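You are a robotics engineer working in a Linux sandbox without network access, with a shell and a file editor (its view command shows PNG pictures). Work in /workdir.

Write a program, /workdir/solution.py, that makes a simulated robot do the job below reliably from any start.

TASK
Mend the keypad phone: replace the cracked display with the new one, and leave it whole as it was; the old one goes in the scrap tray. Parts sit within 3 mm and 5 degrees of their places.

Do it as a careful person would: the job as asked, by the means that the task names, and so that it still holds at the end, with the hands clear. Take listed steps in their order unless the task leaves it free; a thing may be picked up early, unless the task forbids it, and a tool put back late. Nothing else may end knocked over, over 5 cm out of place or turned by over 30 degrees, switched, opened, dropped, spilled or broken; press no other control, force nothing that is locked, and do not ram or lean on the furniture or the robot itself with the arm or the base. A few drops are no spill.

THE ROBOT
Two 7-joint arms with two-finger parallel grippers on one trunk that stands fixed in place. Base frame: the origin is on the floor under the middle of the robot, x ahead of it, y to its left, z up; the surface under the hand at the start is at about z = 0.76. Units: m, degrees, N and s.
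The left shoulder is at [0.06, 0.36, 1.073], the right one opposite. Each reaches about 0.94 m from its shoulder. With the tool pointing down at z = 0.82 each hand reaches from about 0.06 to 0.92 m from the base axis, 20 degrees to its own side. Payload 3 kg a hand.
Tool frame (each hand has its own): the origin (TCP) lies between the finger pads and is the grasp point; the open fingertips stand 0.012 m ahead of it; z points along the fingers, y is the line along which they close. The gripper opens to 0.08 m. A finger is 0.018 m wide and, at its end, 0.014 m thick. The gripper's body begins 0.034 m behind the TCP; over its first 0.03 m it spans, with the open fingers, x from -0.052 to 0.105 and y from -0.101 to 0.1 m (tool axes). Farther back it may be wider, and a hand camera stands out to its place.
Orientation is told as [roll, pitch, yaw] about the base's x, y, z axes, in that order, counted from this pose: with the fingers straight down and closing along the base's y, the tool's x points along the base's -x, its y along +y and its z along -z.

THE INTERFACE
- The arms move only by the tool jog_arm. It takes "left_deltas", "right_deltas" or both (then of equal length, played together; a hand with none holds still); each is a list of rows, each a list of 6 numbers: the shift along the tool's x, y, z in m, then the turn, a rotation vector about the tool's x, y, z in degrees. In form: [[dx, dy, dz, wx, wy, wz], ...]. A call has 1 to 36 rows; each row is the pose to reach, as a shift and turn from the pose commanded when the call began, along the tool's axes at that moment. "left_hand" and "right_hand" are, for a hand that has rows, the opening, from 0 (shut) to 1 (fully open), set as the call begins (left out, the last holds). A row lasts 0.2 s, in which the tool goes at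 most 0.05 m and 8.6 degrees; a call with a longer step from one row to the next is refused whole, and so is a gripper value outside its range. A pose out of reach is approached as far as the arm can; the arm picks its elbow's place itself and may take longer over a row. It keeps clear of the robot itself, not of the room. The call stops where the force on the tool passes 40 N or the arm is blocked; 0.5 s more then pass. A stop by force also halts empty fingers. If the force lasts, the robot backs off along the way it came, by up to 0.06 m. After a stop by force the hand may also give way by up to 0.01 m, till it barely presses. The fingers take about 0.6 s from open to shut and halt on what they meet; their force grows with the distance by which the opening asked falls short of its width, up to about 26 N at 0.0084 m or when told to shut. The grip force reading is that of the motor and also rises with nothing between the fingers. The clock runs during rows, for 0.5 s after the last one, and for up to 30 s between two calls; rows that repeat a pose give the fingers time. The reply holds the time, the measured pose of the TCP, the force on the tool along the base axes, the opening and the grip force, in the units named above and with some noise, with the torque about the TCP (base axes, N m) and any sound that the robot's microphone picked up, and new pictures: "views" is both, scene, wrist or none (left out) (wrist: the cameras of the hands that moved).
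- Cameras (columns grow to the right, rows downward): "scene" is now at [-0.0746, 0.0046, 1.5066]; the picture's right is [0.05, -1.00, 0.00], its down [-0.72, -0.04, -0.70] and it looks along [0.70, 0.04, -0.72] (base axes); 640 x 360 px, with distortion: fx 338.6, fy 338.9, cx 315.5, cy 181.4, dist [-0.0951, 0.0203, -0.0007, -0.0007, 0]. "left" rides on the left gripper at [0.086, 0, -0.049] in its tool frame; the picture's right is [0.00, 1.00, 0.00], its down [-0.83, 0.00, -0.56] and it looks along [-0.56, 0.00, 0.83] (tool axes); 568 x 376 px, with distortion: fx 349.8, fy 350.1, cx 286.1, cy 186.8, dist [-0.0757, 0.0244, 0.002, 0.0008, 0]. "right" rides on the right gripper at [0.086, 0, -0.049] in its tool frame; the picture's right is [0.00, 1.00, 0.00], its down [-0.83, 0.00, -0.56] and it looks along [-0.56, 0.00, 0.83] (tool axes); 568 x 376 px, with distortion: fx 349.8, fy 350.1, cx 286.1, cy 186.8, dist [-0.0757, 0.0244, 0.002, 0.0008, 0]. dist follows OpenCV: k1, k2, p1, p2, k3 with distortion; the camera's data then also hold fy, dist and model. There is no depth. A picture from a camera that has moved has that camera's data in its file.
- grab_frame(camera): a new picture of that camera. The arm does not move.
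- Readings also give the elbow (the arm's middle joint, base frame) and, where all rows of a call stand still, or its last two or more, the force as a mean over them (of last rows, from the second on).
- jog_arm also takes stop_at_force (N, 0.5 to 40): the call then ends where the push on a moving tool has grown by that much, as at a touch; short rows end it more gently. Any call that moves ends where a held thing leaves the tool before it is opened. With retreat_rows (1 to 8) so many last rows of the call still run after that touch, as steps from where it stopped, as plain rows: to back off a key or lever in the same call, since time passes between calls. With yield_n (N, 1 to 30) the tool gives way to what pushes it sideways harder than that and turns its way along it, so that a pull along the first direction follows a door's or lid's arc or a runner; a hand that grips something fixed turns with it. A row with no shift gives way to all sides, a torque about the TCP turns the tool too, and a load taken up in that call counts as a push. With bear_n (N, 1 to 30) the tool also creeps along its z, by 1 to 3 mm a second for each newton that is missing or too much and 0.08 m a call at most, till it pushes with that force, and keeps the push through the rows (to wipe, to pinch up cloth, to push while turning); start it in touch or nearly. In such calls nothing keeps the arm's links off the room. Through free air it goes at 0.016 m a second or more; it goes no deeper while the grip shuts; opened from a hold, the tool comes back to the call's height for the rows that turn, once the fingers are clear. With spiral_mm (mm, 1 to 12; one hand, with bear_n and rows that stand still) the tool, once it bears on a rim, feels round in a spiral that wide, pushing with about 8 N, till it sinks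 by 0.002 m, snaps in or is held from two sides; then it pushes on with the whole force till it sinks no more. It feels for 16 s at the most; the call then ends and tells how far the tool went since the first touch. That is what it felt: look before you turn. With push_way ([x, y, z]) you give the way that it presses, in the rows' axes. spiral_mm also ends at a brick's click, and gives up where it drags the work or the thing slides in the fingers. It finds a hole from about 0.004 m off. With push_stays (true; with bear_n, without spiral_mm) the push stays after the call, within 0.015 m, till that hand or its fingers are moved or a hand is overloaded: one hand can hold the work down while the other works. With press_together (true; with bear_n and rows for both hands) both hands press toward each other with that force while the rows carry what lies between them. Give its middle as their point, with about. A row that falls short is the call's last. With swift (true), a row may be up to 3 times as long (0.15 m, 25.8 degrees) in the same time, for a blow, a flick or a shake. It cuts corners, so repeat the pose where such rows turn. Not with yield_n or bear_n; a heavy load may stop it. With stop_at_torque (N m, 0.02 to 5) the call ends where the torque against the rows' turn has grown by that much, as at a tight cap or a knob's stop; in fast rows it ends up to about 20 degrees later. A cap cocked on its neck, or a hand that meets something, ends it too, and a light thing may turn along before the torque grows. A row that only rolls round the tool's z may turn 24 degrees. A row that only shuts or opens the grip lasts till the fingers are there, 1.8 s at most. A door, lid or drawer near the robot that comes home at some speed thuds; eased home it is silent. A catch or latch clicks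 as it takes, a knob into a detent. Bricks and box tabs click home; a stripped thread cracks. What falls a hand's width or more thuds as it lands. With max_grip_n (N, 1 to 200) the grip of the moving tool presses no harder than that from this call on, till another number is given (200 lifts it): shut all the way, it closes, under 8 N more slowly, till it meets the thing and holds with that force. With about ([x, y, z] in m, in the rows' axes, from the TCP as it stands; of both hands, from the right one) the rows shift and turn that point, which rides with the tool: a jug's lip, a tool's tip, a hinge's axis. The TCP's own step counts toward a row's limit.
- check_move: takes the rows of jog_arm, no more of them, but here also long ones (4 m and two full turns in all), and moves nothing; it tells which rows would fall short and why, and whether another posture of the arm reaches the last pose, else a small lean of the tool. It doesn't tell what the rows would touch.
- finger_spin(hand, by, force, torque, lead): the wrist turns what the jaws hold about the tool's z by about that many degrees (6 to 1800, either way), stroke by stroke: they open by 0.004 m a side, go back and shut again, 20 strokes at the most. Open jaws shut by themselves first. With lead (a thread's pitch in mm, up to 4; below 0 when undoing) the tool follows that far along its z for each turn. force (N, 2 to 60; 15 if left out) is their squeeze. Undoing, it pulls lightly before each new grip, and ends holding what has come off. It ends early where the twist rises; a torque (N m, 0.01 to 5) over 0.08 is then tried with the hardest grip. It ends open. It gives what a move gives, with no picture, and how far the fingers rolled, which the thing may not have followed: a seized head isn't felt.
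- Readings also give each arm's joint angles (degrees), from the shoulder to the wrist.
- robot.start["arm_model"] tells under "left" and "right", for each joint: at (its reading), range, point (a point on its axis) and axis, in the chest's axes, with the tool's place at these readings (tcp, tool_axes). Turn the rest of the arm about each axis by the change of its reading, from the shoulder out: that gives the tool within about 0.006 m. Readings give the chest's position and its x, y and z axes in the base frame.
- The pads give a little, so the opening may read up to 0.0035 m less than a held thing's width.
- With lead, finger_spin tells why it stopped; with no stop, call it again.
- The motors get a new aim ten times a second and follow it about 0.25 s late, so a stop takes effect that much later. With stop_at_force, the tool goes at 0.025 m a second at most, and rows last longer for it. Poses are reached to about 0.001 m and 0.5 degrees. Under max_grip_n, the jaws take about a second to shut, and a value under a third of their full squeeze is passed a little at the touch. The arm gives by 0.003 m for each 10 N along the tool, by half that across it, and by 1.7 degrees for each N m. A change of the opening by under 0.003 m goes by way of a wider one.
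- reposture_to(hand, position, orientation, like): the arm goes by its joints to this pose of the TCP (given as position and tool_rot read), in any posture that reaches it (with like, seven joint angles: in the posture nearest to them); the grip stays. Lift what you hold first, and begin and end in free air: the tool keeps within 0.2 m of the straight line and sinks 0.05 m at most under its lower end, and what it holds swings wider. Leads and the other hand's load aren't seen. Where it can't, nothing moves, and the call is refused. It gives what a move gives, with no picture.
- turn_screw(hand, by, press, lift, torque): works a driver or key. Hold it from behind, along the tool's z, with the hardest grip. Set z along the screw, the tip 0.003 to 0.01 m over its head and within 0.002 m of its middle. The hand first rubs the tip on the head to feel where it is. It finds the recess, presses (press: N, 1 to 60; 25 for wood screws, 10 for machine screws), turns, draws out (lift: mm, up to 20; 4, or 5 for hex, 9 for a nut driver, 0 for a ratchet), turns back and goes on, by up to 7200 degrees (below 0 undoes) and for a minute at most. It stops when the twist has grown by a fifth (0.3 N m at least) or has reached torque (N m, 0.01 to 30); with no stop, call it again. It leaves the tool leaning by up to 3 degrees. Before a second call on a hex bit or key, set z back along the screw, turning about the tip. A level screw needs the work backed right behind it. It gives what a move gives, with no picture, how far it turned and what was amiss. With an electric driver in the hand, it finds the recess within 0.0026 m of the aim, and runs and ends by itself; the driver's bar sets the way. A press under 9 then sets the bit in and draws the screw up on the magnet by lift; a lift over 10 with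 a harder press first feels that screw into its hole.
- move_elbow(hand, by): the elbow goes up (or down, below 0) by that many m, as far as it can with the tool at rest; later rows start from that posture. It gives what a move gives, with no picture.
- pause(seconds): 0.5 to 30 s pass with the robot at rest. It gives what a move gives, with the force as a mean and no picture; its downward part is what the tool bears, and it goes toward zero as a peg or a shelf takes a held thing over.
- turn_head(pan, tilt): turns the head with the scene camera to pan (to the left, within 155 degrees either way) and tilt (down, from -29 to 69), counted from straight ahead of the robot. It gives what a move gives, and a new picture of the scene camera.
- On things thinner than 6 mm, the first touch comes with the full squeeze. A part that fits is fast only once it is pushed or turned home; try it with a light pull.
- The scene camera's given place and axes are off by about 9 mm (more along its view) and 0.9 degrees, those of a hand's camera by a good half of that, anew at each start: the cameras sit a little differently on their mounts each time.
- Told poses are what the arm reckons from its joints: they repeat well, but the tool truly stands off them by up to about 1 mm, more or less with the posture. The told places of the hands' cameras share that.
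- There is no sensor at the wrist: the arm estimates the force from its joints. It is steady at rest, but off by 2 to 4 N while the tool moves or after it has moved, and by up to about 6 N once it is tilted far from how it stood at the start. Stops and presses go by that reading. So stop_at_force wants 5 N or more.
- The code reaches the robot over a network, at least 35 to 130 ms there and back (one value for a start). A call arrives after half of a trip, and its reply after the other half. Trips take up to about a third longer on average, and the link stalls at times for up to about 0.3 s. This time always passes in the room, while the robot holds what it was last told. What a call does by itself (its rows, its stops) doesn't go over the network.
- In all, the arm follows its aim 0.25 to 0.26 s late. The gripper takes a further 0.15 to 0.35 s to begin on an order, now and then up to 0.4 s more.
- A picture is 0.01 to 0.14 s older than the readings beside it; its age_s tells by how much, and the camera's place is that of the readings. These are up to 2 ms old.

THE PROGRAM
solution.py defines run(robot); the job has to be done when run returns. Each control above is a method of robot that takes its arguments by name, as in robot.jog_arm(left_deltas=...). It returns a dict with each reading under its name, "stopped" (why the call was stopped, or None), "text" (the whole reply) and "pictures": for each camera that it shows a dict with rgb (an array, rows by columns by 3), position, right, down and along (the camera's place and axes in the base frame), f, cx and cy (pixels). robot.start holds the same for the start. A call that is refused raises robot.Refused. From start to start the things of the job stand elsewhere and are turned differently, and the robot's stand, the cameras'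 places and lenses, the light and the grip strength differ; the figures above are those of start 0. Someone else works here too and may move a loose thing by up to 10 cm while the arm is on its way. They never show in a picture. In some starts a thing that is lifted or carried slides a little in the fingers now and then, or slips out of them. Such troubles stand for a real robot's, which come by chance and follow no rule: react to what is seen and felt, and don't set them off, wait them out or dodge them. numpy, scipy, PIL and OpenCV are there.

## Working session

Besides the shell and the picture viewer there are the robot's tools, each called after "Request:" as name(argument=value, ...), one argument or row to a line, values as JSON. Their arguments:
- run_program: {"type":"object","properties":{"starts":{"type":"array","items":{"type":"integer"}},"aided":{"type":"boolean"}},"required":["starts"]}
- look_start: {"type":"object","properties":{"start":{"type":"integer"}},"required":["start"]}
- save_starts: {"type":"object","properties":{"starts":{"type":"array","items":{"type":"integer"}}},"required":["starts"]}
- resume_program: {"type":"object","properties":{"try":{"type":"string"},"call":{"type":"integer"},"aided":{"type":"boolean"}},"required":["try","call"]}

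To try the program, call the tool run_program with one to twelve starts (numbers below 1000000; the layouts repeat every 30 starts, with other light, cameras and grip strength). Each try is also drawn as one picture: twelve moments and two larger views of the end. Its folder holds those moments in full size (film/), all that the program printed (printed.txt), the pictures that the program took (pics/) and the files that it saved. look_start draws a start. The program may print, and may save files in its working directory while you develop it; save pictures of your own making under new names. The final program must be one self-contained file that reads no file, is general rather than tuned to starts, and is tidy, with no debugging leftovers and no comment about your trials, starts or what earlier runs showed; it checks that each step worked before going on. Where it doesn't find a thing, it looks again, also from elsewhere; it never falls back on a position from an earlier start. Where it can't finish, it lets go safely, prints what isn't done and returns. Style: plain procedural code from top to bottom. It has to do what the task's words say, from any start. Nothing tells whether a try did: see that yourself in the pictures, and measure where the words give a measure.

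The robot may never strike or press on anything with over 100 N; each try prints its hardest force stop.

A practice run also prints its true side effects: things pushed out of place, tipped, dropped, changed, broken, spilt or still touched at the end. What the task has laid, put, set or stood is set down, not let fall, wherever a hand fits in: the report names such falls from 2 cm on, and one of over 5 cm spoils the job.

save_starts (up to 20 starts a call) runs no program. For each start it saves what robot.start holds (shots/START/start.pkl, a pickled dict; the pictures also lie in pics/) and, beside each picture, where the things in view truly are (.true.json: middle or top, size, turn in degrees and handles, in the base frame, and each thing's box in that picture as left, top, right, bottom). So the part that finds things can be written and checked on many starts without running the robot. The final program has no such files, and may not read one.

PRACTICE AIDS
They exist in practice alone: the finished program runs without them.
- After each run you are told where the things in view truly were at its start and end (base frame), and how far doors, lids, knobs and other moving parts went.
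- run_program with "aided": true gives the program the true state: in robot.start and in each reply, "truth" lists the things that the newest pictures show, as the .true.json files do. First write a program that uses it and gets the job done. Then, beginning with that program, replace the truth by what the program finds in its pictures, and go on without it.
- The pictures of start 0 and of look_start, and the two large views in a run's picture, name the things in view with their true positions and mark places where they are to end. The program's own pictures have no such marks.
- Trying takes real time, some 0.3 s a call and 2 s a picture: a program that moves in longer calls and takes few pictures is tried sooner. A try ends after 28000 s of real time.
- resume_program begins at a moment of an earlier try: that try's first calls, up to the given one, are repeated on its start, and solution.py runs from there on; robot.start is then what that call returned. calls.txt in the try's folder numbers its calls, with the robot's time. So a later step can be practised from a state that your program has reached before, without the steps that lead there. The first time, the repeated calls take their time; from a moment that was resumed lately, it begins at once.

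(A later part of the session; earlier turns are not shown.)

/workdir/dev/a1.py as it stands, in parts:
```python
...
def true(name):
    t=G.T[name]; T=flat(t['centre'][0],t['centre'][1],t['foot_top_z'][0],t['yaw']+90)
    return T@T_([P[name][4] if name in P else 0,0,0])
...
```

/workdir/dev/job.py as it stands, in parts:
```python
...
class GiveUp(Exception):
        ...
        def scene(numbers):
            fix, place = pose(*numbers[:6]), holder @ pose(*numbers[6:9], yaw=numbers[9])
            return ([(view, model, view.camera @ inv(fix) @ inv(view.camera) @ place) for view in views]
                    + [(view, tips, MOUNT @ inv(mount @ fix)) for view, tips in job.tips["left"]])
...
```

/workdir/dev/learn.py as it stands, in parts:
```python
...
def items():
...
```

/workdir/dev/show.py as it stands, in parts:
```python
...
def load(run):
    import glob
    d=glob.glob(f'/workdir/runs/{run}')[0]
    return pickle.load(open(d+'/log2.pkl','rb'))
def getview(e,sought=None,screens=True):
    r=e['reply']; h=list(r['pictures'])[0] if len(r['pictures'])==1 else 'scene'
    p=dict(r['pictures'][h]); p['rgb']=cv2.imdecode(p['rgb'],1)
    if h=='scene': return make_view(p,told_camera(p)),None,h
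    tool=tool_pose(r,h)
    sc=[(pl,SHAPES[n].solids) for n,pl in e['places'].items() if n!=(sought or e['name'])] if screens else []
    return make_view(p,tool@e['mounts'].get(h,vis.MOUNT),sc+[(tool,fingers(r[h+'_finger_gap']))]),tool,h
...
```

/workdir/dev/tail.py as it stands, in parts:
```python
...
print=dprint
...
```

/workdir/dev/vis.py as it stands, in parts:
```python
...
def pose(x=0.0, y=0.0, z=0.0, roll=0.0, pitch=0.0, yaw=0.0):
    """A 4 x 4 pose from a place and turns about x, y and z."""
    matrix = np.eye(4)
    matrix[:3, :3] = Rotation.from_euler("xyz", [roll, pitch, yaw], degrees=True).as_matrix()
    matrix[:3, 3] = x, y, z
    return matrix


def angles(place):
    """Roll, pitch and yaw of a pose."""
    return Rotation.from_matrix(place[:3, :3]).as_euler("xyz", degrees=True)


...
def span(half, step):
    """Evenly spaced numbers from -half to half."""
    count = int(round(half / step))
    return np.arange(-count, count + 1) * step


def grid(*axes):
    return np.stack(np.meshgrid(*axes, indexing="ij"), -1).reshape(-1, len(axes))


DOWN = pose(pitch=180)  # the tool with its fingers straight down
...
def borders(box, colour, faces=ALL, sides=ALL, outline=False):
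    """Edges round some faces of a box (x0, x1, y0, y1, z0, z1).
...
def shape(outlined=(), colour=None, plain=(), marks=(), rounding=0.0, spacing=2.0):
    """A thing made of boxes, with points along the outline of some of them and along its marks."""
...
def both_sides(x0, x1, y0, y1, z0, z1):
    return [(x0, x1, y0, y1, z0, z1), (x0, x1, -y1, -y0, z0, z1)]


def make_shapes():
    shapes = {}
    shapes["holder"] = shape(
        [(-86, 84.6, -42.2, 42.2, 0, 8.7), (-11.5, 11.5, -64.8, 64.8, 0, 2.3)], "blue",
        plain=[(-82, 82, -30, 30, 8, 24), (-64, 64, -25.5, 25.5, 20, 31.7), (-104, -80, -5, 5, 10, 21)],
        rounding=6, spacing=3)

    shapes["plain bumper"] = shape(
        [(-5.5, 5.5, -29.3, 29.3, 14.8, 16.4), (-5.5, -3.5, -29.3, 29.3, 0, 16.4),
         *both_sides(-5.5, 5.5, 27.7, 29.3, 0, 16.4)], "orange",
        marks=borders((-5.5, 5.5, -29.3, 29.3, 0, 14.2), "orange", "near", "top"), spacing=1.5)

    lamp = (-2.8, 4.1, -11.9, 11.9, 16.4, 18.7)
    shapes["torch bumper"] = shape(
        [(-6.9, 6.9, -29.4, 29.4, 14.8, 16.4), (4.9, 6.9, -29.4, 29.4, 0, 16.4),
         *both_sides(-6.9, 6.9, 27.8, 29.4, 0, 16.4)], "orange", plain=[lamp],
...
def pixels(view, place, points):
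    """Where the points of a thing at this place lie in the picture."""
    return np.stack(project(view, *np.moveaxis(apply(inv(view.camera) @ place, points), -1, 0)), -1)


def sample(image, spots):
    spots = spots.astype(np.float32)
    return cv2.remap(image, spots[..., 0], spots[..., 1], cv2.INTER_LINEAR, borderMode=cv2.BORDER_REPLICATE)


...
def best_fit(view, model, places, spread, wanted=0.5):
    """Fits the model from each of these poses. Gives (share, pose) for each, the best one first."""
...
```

```bash
cd /workdir && sed -n '/===== cracked display tray/,$p' runs/013_start4/trace.txt | cut -c1-200 | head -32; grep -E "^(12[0-9]) " runs/013_start4/moves.txt | cut -c1-200; cd dev; python3 show.py 013_start4 44 45 sc=1.2; cp ../m1.png ../m2.png; python3 show.py 013_start1 81 82 83 84 85 86 sc=1.5 crop=100,0,468,200 cols=3
```

```text
[104 t172.4 p38] ===== cracked display tray
[106 t176.0 p39]   near cracked display [815.4, 194.9, 790.7, -0.0, 0.0, -0.1] [0.96, 0.96] TRUE [816.0, 195.0, 791.0] yaw 0.0 tilt 0
[109 t179.7 p40]   near cracked display [814.9, 195.0, 790.7, -0.0, -0.0, -0.1] [0.99, 0.99] TRUE [816.0, 195.0, 791.0] yaw 0.0 tilt 0
[113 t184.4 p41]   held cracked display [-0.2, -0.0, -14.1, -0.1, 0.2, -0.1] [0.85] at [814.9, 194.3, 812.6, -0.2, 0.4, -0.1] TRUE [816.0, 194.0, 812.0] yaw 0.0 tilt 0
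[114 t186.5 p41]    * bring/bring/lay_in_tray/carry stopped in row 7 (left hand): the held thing left the tool; the commanded pose is now the measured one []
[117 t190.8 p42]   anywhere cracked display [794.6, 112.3, 759.5, 4.1, 0.8, 0.1] [0.82, 0.69, 0.4, 0.25] TRUE [793.0, 112.0, 760.0] yaw 0.0 tilt 5
[119 t194.9 p43]   near cracked display [793.7, 112.3, 760.8, 3.9, 0.1, 0.2] [0.92, 0.92] TRUE [793.0, 112.0, 760.0] yaw 0.0 tilt 5
[119 t194.9 p43] cracked display: it slipped out of the fingers
[121 t197.8 p44]   near cracked display [793.1, 112.3, 761.6, 4.4, 0.3, 0.2] [0.95, 0.95] TRUE [793.0, 112.0, 760.0] yaw 0.0 tilt 5
[124 t201.8 p45]   near cracked display [792.7, 112.3, 761.8, 4.5, 0.2, 0.2] [0.77, 0.77, 0.47] TRUE [793.0, 112.0, 760.0] yaw 0.0 tilt 5
[132 t212.2 p47]   anywhere cracked display [793.7, 107.7, 757.8, 0.1, 0.6, -1.8] [0.74, 0.66, 0.66, 0.37] TRUE [792.0, 108.0, 760.0] yaw -1.0 tilt 0
[134 t216.2 p48]   near cracked display [792.8, 107.6, 758.7, -0.0, 0.0, -1.6] [0.81, 0.81] TRUE [792.0, 108.0, 760.0] yaw -1.0 tilt 0
[134 t216.2 p48] cracked display: it slipped out of the fingers
[136 t219.3 p49]   near cracked display [792.2, 107.9, 759.6, -0.0, 0.0, -1.6] [0.83, 0.83] TRUE [792.0, 108.0, 760.0] yaw -1.0 tilt 0
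[139 t223.5 p50]   near cracked display [791.5, 108.0, 760.3, -0.0, 0.0, -1.5] [0.72, 0.72] TRUE [792.0, 108.0, 760.0] yaw -1.0 tilt 0
[147 t234.3 p52]   anywhere cracked display [830.6, 182.3, 789.2, -37.5, 36.9, -21.9] [0.76, 0.74, 0.74, 0.73] TRUE [791.0, 107.0, 760.0] yaw -1.0 tilt 0
[149 t241.3 p53]   near cracked display None [0.33, 0.28, 0.26, 0.25] TRUE [791.0, 107.0, 760.0] yaw -1.0 tilt 0
[151 t244.5 p54]   anywhere cracked display [724.3, 110.6, 785.0, -21.7, -40.7, 4.7] [0.71, 0.62, 0.62, 0.6] TRUE [791.0, 107.0, 760.0] yaw -1.0 tilt 0
[153 t251.8 p55]   near cracked display [726.5, 110.9, 786.0, -27.2, -36.1, 6.9] [0.52, 0.45] TRUE [791.0, 107.0, 760.0] yaw -1.0 tilt 0
[153 t251.8 p55] cracked display: it slipped out of the fingers
[155 t254.9 p56]   near cracked display [727.7, 110.7, 781.8, -22.3, -41.0, 7.2] [0.52, 0.5, 0.35, 0.25] TRUE [791.0, 107.0, 760.0] yaw -1.0 tilt 0
[157 t257.4 p57]   near cracked display [724.1, 109.9, 784.7, -27.4, -41.1, 7.1] [0.51, 0.51, 0.21] TRUE [791.0, 107.0, 760.0] yaw -1.0 tilt 0
[159 t259.9 p58]   near cracked display [724.7, 110.0, 782.9, -25.3, -43.1, 7.1] [0.52, 0.47, 0.26] TRUE [791.0, 107.0, 760.0] yaw -1.0 tilt 0
[162 t263.5 p59]   near cracked display [725.5, 112.4, 784.2, -20.7, -44.6, 11.5] [0.56, 0.54, 0.52, 0.34] TRUE [791.0, 107.0, 760.0] yaw -1.0 tilt 0
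[170 t273.4 p61]   anywhere cracked display [789.7, 105.9, 757.6, -4.0, 3.2, -1.6] [0.71, 0.66, 0.31, 0.07] TRUE [791.0, 107.0, 760.0] yaw -1.0 tilt 0
[172 t277.8 p62]   near cracked display [791.9, 106.4, 758.9, 0.0, 0.0, -1.6] [0.81, 0.61, 0.38] TRUE [791.0, 107.0, 760.0] yaw -1.0 tilt 0
[172 t277.8 p62] cracked display: it slipped out of the fingers
[174 t280.7 p63]   near cracked display [791.1, 106.7, 759.9, -0.0, 0.0, -1.5] [0.83, 0.83, 0.43] TRUE [791.0, 107.0, 760.0] yaw -1.0 tilt 0
[177 t284.6 p64]   near cracked display [790.7, 106.7, 760.2, -0.0, 0.0, -1.5] [0.79, 0.79, 0.25] TRUE [791.0, 107.0, 760.0] yaw -1.0 tilt 0
[185 t294.7 p66]   anywhere cracked display [791.5, 105.3, 757.3, 0.7, 0.3, -1.3] [0.89, 0.77, 0.68, 0.41] TRUE [790.0, 105.0, 760.0] yaw -1.0 tilt 0
[187 t298.8 p67]   near cracked display [790.4, 105.5, 758.7, 0.0, 0.0, -1.3] [0.79, 0.79, 0.79] TRUE [790.0, 105.0, 760.0] yaw -1.0 tilt 0
[187 t298.8 p67] cracked display: it slipped out of the fingers
120 t196.8 bring/bring/pick/travel left [0.7938, 0.1127, 0.8297] [-0.3, 0.3, 0.5] F[1.0, -0.4, 2.0] gap 0.0516  
121 t197.8 bring/bring/pick left [0.7941, 0.1126, 0.8302] [-0.3, 0.2, 0.5] F[1.0, -0.4, 1.9] gap 0.0516  
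122 t199.0 bring/bring/pick left [0.7935, 0.1124, 0.7976] [0.2, 0.3, 0.0] F[0.9, 0.5, 2.0] gap 0.0516  
123 t200.8 bring/bring/pick left [0.7936, 0.1122, 0.7798] [0.2, 0.3, 0.0] F[0.1, 0.3, 1.8] gap 0.0516 TOUCH 
124 t201.8 bring/bring/pick left [0.7936, 0.1122, 0.7798] [0.1, 0.3, 0.0] F[0.1, 0.0, 1.8] gap 0.0516  
125 t203.1 bring/bring/pick left [0.7933, 0.1117, 0.7792] [0.1, -0.2, -0.1] F[3.1, -1.1, 5.4] gap 0.0514  
126 t204.6 bring/bring/pick/set_fingers left [0.792, 0.1125, 0.7773] [-0.1, -0.2, 0.1] F[0.3, 2.9, 4.5] gap 0.0  
127 t205.8 bring/bring/pick left [0.7923, 0.1127, 0.7817] [-0.2, -0.3, 0.1] F[0.0, 1.8, -0.1] gap 0.0  
128 t206.8 bring/bring/pick left [0.7923, 0.1126, 0.7976] [-0.1, -0.3, 0.1] F[-0.4, 1.5, 0.8] gap 0.0  
129 t207.9 bring/bring/pick/see_held left [0.7924, 0.1126, 0.7978] [-0.1, -0.3, 0.1] F[-0.2, 1.8, 1.1] gap 0.0  
```

View /workdir/m1.png

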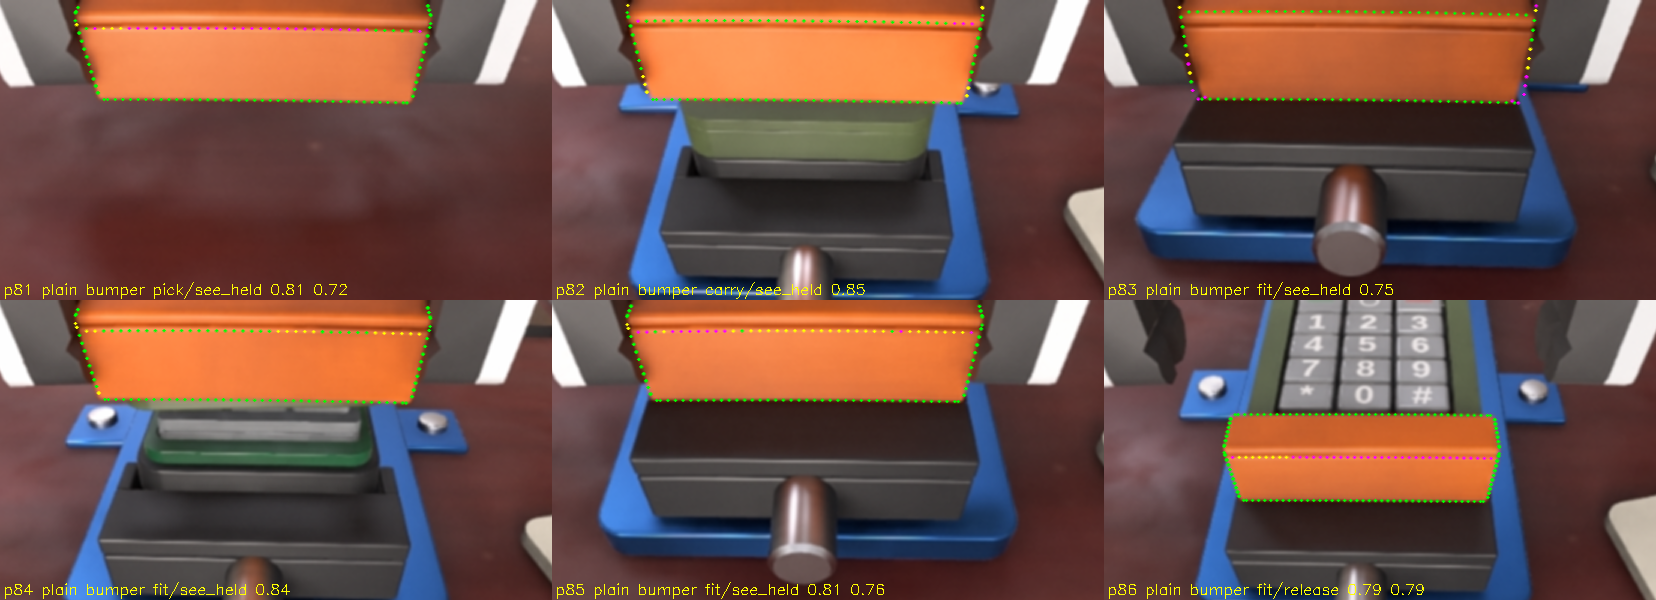

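View /workdir/m2.png

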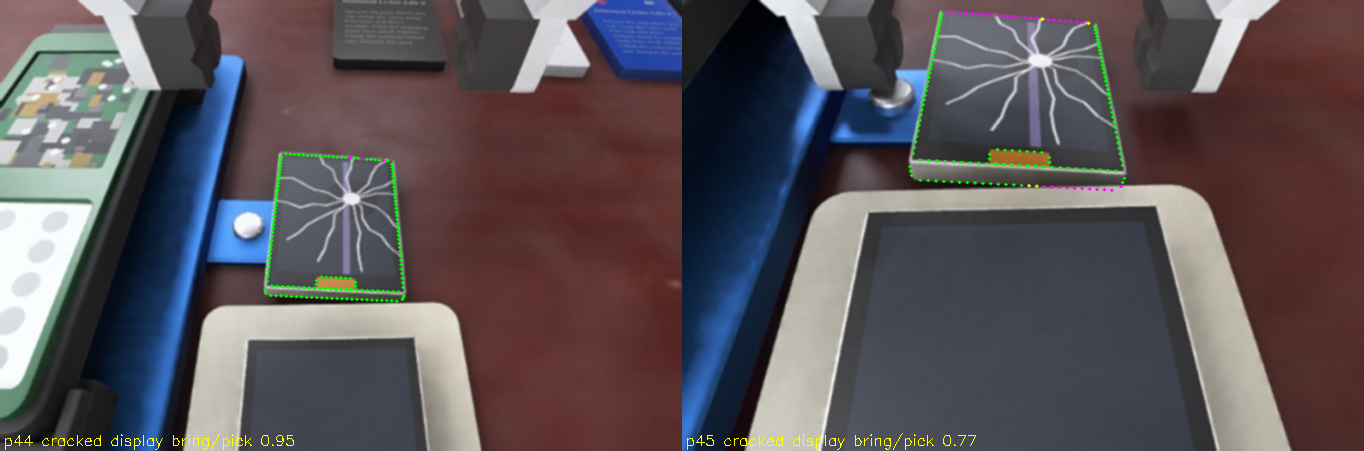

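```bash
cd /workdir/dev && python3 - <<'EOF'
import json,glob
t=json.load(open(glob.glob('/workdir/shots/4/pics/*scene.true.json')[0]))
t=t if isinstance(t,list) else t.get('things',t)
for x in t:
    if 'rest' in x['name'] or 'holder' in x['name'] or 'plug' in x['name']: print(x)
EOF
cat > t6.py <<'EOF'
from show import *
import glob,os
def pb(seam):
    return shape([(-5.5, 5.5, -29.3, 29.3, 14.8, 16.4), (-5.5, -3.5, -29.3, 29.3, 0, 16.4),*both_sides(-5.5, 5.5, 27.7, 29.3, 0, 16.4)], "orange",
        marks=borders((-5.5, 5.5, -29.3, 29.3, 0, seam), "orange", "near", "top") if seam else (), spacing=1.5)
prof=[]
for d in sorted(glob.glob('/workdir/runs/01[23]_*')):
    L=pickle.load(open(d+'/log2.pkl','rb'))['log']; row=[]
    for i,e in enumerate(L):
        if e['name']=='plain bumper' and e['stack'][-1]=='see_held':
            v,tool,h=getview(e); tr=[t for t in e['reply']['truth'] if t['name']=='plain bumper']
            T=e['fits'][-1][2]; H=inv(DOWN)@inv(tool)@T; T0=tool@DOWN@pose(*H[:3,3])
            out=[]
            for seam in (0,14.8):
                s,T=best_fit(v,pb(seam),[T0],(0.003,0.001,0.003,0.5,3,1),0.3)[0]
                out.append(f"{angles(T)[1]:5.1f}({s:.2f})")
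            row.append(' '.join(out)+f" T{tr[0]['tilt'] if tr else '?'}")
            s,T=best_fit(v,pb(0),[T0],(0.003,0.001,0.003,0.5,0.05,1),0.3)[0]
            zs=np.arange(8,20,0.05)/1000; ys=span(0.022,0.001)
            im=sample(v.image,pixels(v,T,grid(zs,ys,[-0.0055])[:,::-1].copy()).reshape(len(zs),len(ys),2))
            prof.append(cv2.resize(im[::-1,:,::-1],(40,len(zs)*2)).astype(np.uint8))
    print(os.path.basename(d),' | '.join(row))
W=np.hstack(prof)
for z in (12,14,16): W[int((20-z)/0.05*2),::6]=255
cv2.imwrite('/workdir/m1.png',W)
EOF
python3 t6.py
```

```text
{'name': 'charging plug', 'centre': [0.773, -0.18, 0.763], 'size': [0.011, 0.006, 0.024], 'yaw': -90.0, 'tilt': 90, 'foot_top_z': [0.76, 0.766]}
{'name': 'display rest', 'centre': [0.724, 0.112, 0.766], 'size': [0.07, 0.08, 0.013], 'yaw': -88.0, 'tilt': 0, 'foot_top_z': [0.76, 0.773], 'box': [261, 172, 282, 190]}
012_start0   0.2(0.98)  -3.6(0.93) T0 |   1.0(0.98)  -0.3(0.79) T1 |   0.4(0.98)  -0.7(0.81) T0 |   3.3(0.97)   0.9(0.86) T3 |   0.0(0.98)  -1.5(0.87) T0
012_start2  -0.2(0.97)  -3.7(0.89) T0 |   0.5(0.96)   5.5(0.86) T1
013_start1   0.2(0.97)   4.6(0.87) T0 |   0.2(0.96)   3.7(0.85) T0 |  -0.1(0.95)   4.3(0.85) T1 |  -0.3(0.96)  -2.0(0.73) T1 |  -8.7(0.63)  -8.2(0.44) T9 |  -9.3(0.95)  -3.8(0.81) T9 |   1.8(0.96)   0.6(0.76) T2
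013_start17   1.0(0.97)  -3.3(0.91) T0 |   0.5(0.96)  -2.3(0.92) T0 |   0.7(0.96)  -3.2(0.94) T0 |   0.6(0.97)  -3.6(0.95) T0 |   0.6(0.97)  -3.3(0.95) T0 |   0.5(0.97)  -3.4(0.95) T0 |   0.2(0.98)  -3.1(0.94) T0
013_start2  -0.3(0.97)  -3.6(0.84) T0 |  -0.1(0.96)   4.8(0.92) T0 |   0.3(0.96)   4.4(0.84) T0 |   0.5(0.97)  -3.2(0.80) T0 |   0.2(0.95)  -2.8(0.86) T0
013_start4   0.3(0.98)  -3.1(0.92) T0 |   0.2(0.97)  -2.9(0.94) T0
013_start5  -1.0(0.96)  -3.6(0.94) T0 |   0.1(0.96)  -3.1(0.91) T0 |   0.1(0.97)  -2.6(0.89) T0 |  -0.0(0.97)  -3.3(0.92) T0 |  -0.7(0.96)  -3.4(0.87) T0
013_start6   0.2(0.98)  -2.9(0.95) T0 |   0.1(0.98)  -3.0(0.93) T0 |  -0.2(0.98)  -3.4(0.90) T1 |   0.0(0.97)  -3.9(0.95) T0 |  -0.4(0.98)  -3.6(0.93) T0
```

View /workdir/m1.png

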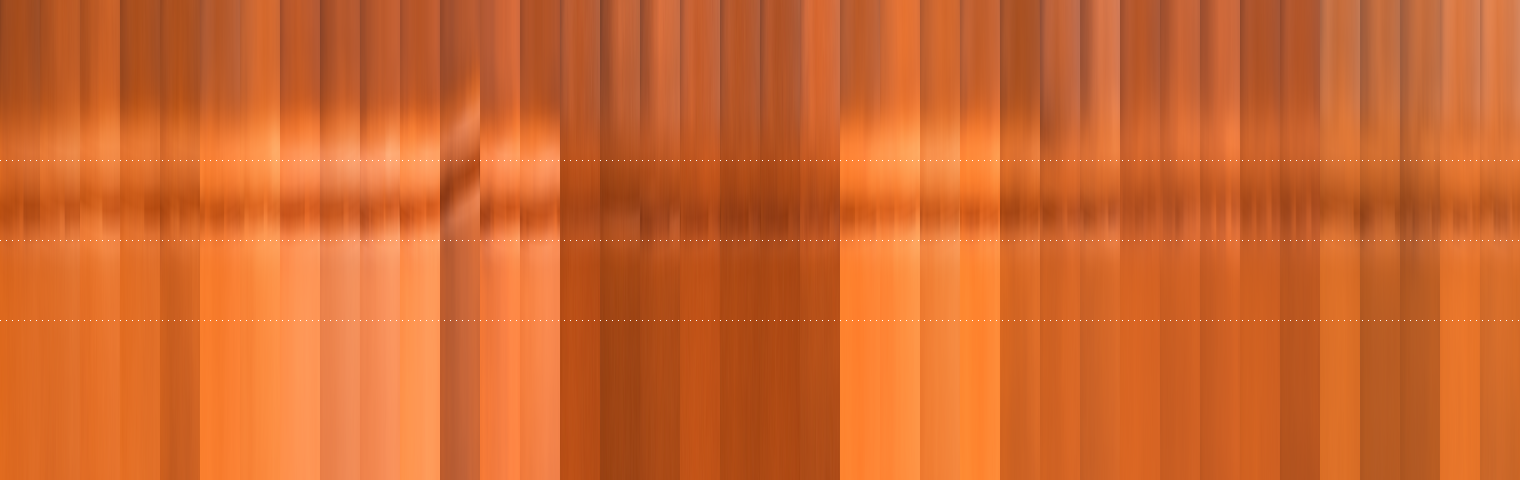

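```bash
cd /workdir && sed -n '/===== cracked display tray/,/===== new/p' runs/013_start5/trace.txt | cut -c1-190 | tail -9; grep -E "^(11[7-9]|12[0-2]) " runs/013_start5/moves.txt | cut -c1-170;  sed -n '/===== keypad seat/,/===== front/p' runs/013_start17/trace.txt | cut -c1-190 | tail -15; python3 - <<'EOF'
import glob,re,ast,numpy as np
for d in sorted(glob.glob('runs/01[23]_*')):
    T=open(d+'/trace.txt').read().split('===== ')
    P={}
    for blk in T[1:7]:
        m=re.findall(r'near ([a-z ]+) (\[[^\]]*\])',blk)
        if len(m)>1: P[m[1][0]]=np.array(ast.literal_eval(m[1][1]))
    if 'front shell' in P: print(d[5:],{k[:7]:np.round((v-P['front shell'])[[0,1,2,5]],1).tolist() for k,v in P.items() if k!='front shell'})
EOF
```

```text
[117 t190.3 p42]   held cracked display [-0.8, -0.1, -14.7, -0.5, 0.1, -0.1] [0.72] at [598.9, -141.7, 786.5, -0.0, 0.0, 11.3] TRUE [599.0, -142.0, 787.0] yaw 11.0 tilt 1
[117 t190.3 p42]   near tray [599.9, -141.7, 760.2, -0.0, -0.0, 11.2] [0.88, 0.88, 0.39] TRUE [599.0, -141.0, 760.0] yaw 11.0 tilt 0
[119 t194.3 p42]   lower cracked display None
[120 t195.3 p43]   held cracked display [-0.5, -0.1, -14.9, -0.4, 0.1, 0.1] [0.66] at [600.7, -142.4, 763.6, -0.1, 0.0, 11.5] TRUE [601.0, -142.0, 764.0] yaw 11.0 tilt 0
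[121 t196.6 p43]   lower cracked display 4.5
[124 t200.9 p44]   near cracked display [601.7, -142.8, 762.2, -0.0, 0.0, 11.0] [0.89, 0.89] TRUE [601.0, -142.0, 764.0] yaw 11.0 tilt 0
[124 t200.9 p44]   near tray [599.4, -142.2, 760.1, -0.0, 0.0, 11.2] [0.86, 0.86, 0.38] TRUE [599.0, -142.0, 760.0] yaw 11.0 tilt 0
[124 t200.9 p44] done: cracked display to its tray
[124 t200.9 p44] ===== new display seat
117 t190.3 bring/bring/lay_in_tray/carry/see_held left [0.5997, -0.1416, 0.8012] [0.5, -0.1, 11.4] F[-0.9, -0.4, -0.1] gap 0.0388  
118 t191.4 bring/bring/lay_in_tray left [0.6006, -0.1416, 0.7985] [0.4, -0.1, 11.4] F[0.4, -0.7, -0.9] gap 0.0388  
119 t194.3 bring/bring/lay_in_tray/lower left [0.6011, -0.1422, 0.7785] [0.3, -0.1, 11.4] F[-0.1, -1.3, 3.0] gap 0.0388  
120 t195.3 bring/bring/lay_in_tray/see_held left [0.6012, -0.1423, 0.7785] [0.3, -0.1, 11.4] F[0.1, -1.4, 3.1] gap 0.0388  
121 t196.6 bring/bring/lay_in_tray/lower left [0.6014, -0.1423, 0.7786] [0.4, -0.1, 11.4] F[-0.1, -0.4, 0.4] gap 0.0388 TOUCH 
122 t198.4 bring/bring/lay_in_tray/release/set_fingers left [0.6014, -0.1423, 0.7786] [0.4, -0.1, 10.9] F[0.2, 0.1, -0.4] gap 0.0486  
[190 t294.1 p64]   held keypad [-0.2, 0.0, -13.1, -0.1, -0.0, -0.2] [0.78] at [709.4, 44.9, 802.9, -0.0, -0.0, 0.0] TRUE [709.0, 45.0, 802.0] yaw 0.0 tilt 0
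[193 t297.9 p64]   lower keypad 1.7
[196 t300.8 p65]   held keypad [-0.1, 0.0, -13.1, -0.1, -0.0, -0.1] [0.8] at [710.5, 44.6, 791.5, -0.0, -0.0, 0.1] TRUE [710.0, 44.0, 791.0] yaw 0.0 tilt 0
[199 t304.2 p66]   near keypad [711.6, 44.9, 790.0, 0.0, -0.0, 0.2] [0.81, 0.7, 0.59] TRUE [710.0, 44.0, 791.0] yaw 0.0 tilt 0
[199 t304.2 p66]   seated? keypad False [1.7, -0.0, -1.0, 0.0, 0.0, 0.2]
[201 t306.4 p67]   near keypad [711.6, 44.8, 789.9, 0.0, -0.0, 0.3] [0.83, 0.81] TRUE [710.0, 44.0, 791.0] yaw 0.0 tilt 0
[204 t309.7 p68]   near keypad [711.1, 44.8, 790.9, 0.0, -0.0, -0.0] [0.83, 0.83, 0.42, 0.32] TRUE [710.0, 44.0, 791.0] yaw 0.0 tilt 0
[209 t315.1 p69]   held keypad [-0.7, 0.0, -13.3, 0.0, -0.1, 0.6] [0.82] at [710.6, 44.5, 805.6, 0.2, -0.0, 0.3] TRUE [710.0, 44.0, 805.0] yaw 0.0 tilt 0
[211 t317.3 p70]   held keypad [-0.7, 0.0, -13.4, 0.0, -0.1, 0.6] [0.83] at [710.3, 45.0, 803.3, -0.3, -0.1, -0.2] TRUE [710.0, 45.0, 802.0] yaw 0.0 tilt 0
[214 t321.8 p70]   lower keypad 0.3
[217 t324.8 p71]   held keypad [-0.6, 0.0, -13.4, 0.1, -0.1, 0.6] [0.83] at [710.6, 44.7, 791.3, 0.1, -0.1, 0.1] TRUE [710.0, 44.0, 791.0] yaw 0.0 tilt 0
[220 t328.4 p72]   near keypad [710.9, 44.9, 790.1, 0.0, -0.0, 0.4] [0.77, 0.74, 0.54] TRUE [709.0, 44.0, 791.0] yaw 0.0 tilt 0
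[220 t328.4 p72]   seated? keypad True [1.0, -0.1, -0.9, 0.0, 0.0, 0.4]
[220 t328.4 p72] done: keypad to its seat
[220 t328.4 p72] ===== front shell seat
012_start0 {'plain b': [-61.4, 0.0, -4.1, 0.3], 'torch b': [61.3, 0.0, -4.3, 0.3], 'keypad': [-29.8, 0.0, 1.8, -0.1], 'bezel': [26.2, -0.1, 2.7, 0.0], 'cracked': [25.9, -0.6, 1.6, -0.0]}
013_start1 {'plain b': [-61.7, -0.3, -4.0, 0.1], 'torch b': [61.4, -0.2, -4.0, 0.1], 'keypad': [-29.7, -0.2, 1.5, -0.2], 'bezel': [26.3, -0.2, 3.0, 0.0], 'cracked': [25.3, -0.2, 1.8, 0.1]}
013_start17 {'plain b': [-61.4, 0.2, -3.9, 0.0], 'torch b': [61.2, 0.2, -3.9, 0.0], 'keypad': [-29.4, 0.3, 1.5, 0.3], 'bezel': [26.0, 0.4, 3.1, 0.0], 'cracked': [25.5, 0.2, 2.0, 0.1]}
013_start2 {'plain b': [-61.4, 0.1, -4.2, 0.0], 'torch b': [61.4, -0.1, -4.2, -0.1], 'keypad': [-29.4, -0.1, 1.5, 0.0], 'bezel': [25.3, -0.4, 2.8, -0.1], 'cracked': [25.7, 0.0, 1.5, 0.0]}
013_start4 {'plain b': [-61.5, -0.1, -4.0, 0.1], 'torch b': [61.5, -0.1, -3.8, 0.1], 'keypad': [-29.6, 0.0, 1.8, 0.0], 'bezel': [26.8, 0.0, 2.9, 0.0], 'cracked': [25.6, 0.1, 1.5, 0.0]}
013_start5 {'plain b': [-61.3, 0.0, -4.9, 1.0], 'torch b': [61.5, 0.1, -4.8, 1.1], 'keypad': [-29.3, 0.0, 1.0, 0.6], 'bezel': [25.8, 0.0, 2.6, 0.2], 'cracked': [26.3, 0.0, 0.7, 0.4]}
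013_start6 {'plain b': [-61.2, 0.0, -4.1, 0.0], 'torch b': [61.6, 0.2, -4.3, 0.1], 'keypad': [-29.0, 0.4, 1.2, -0.1], 'bezel': [26.5, 0.1, 2.9, -0.0], 'cracked': [25.8, 0.1, 1.6, 0.0]}
```

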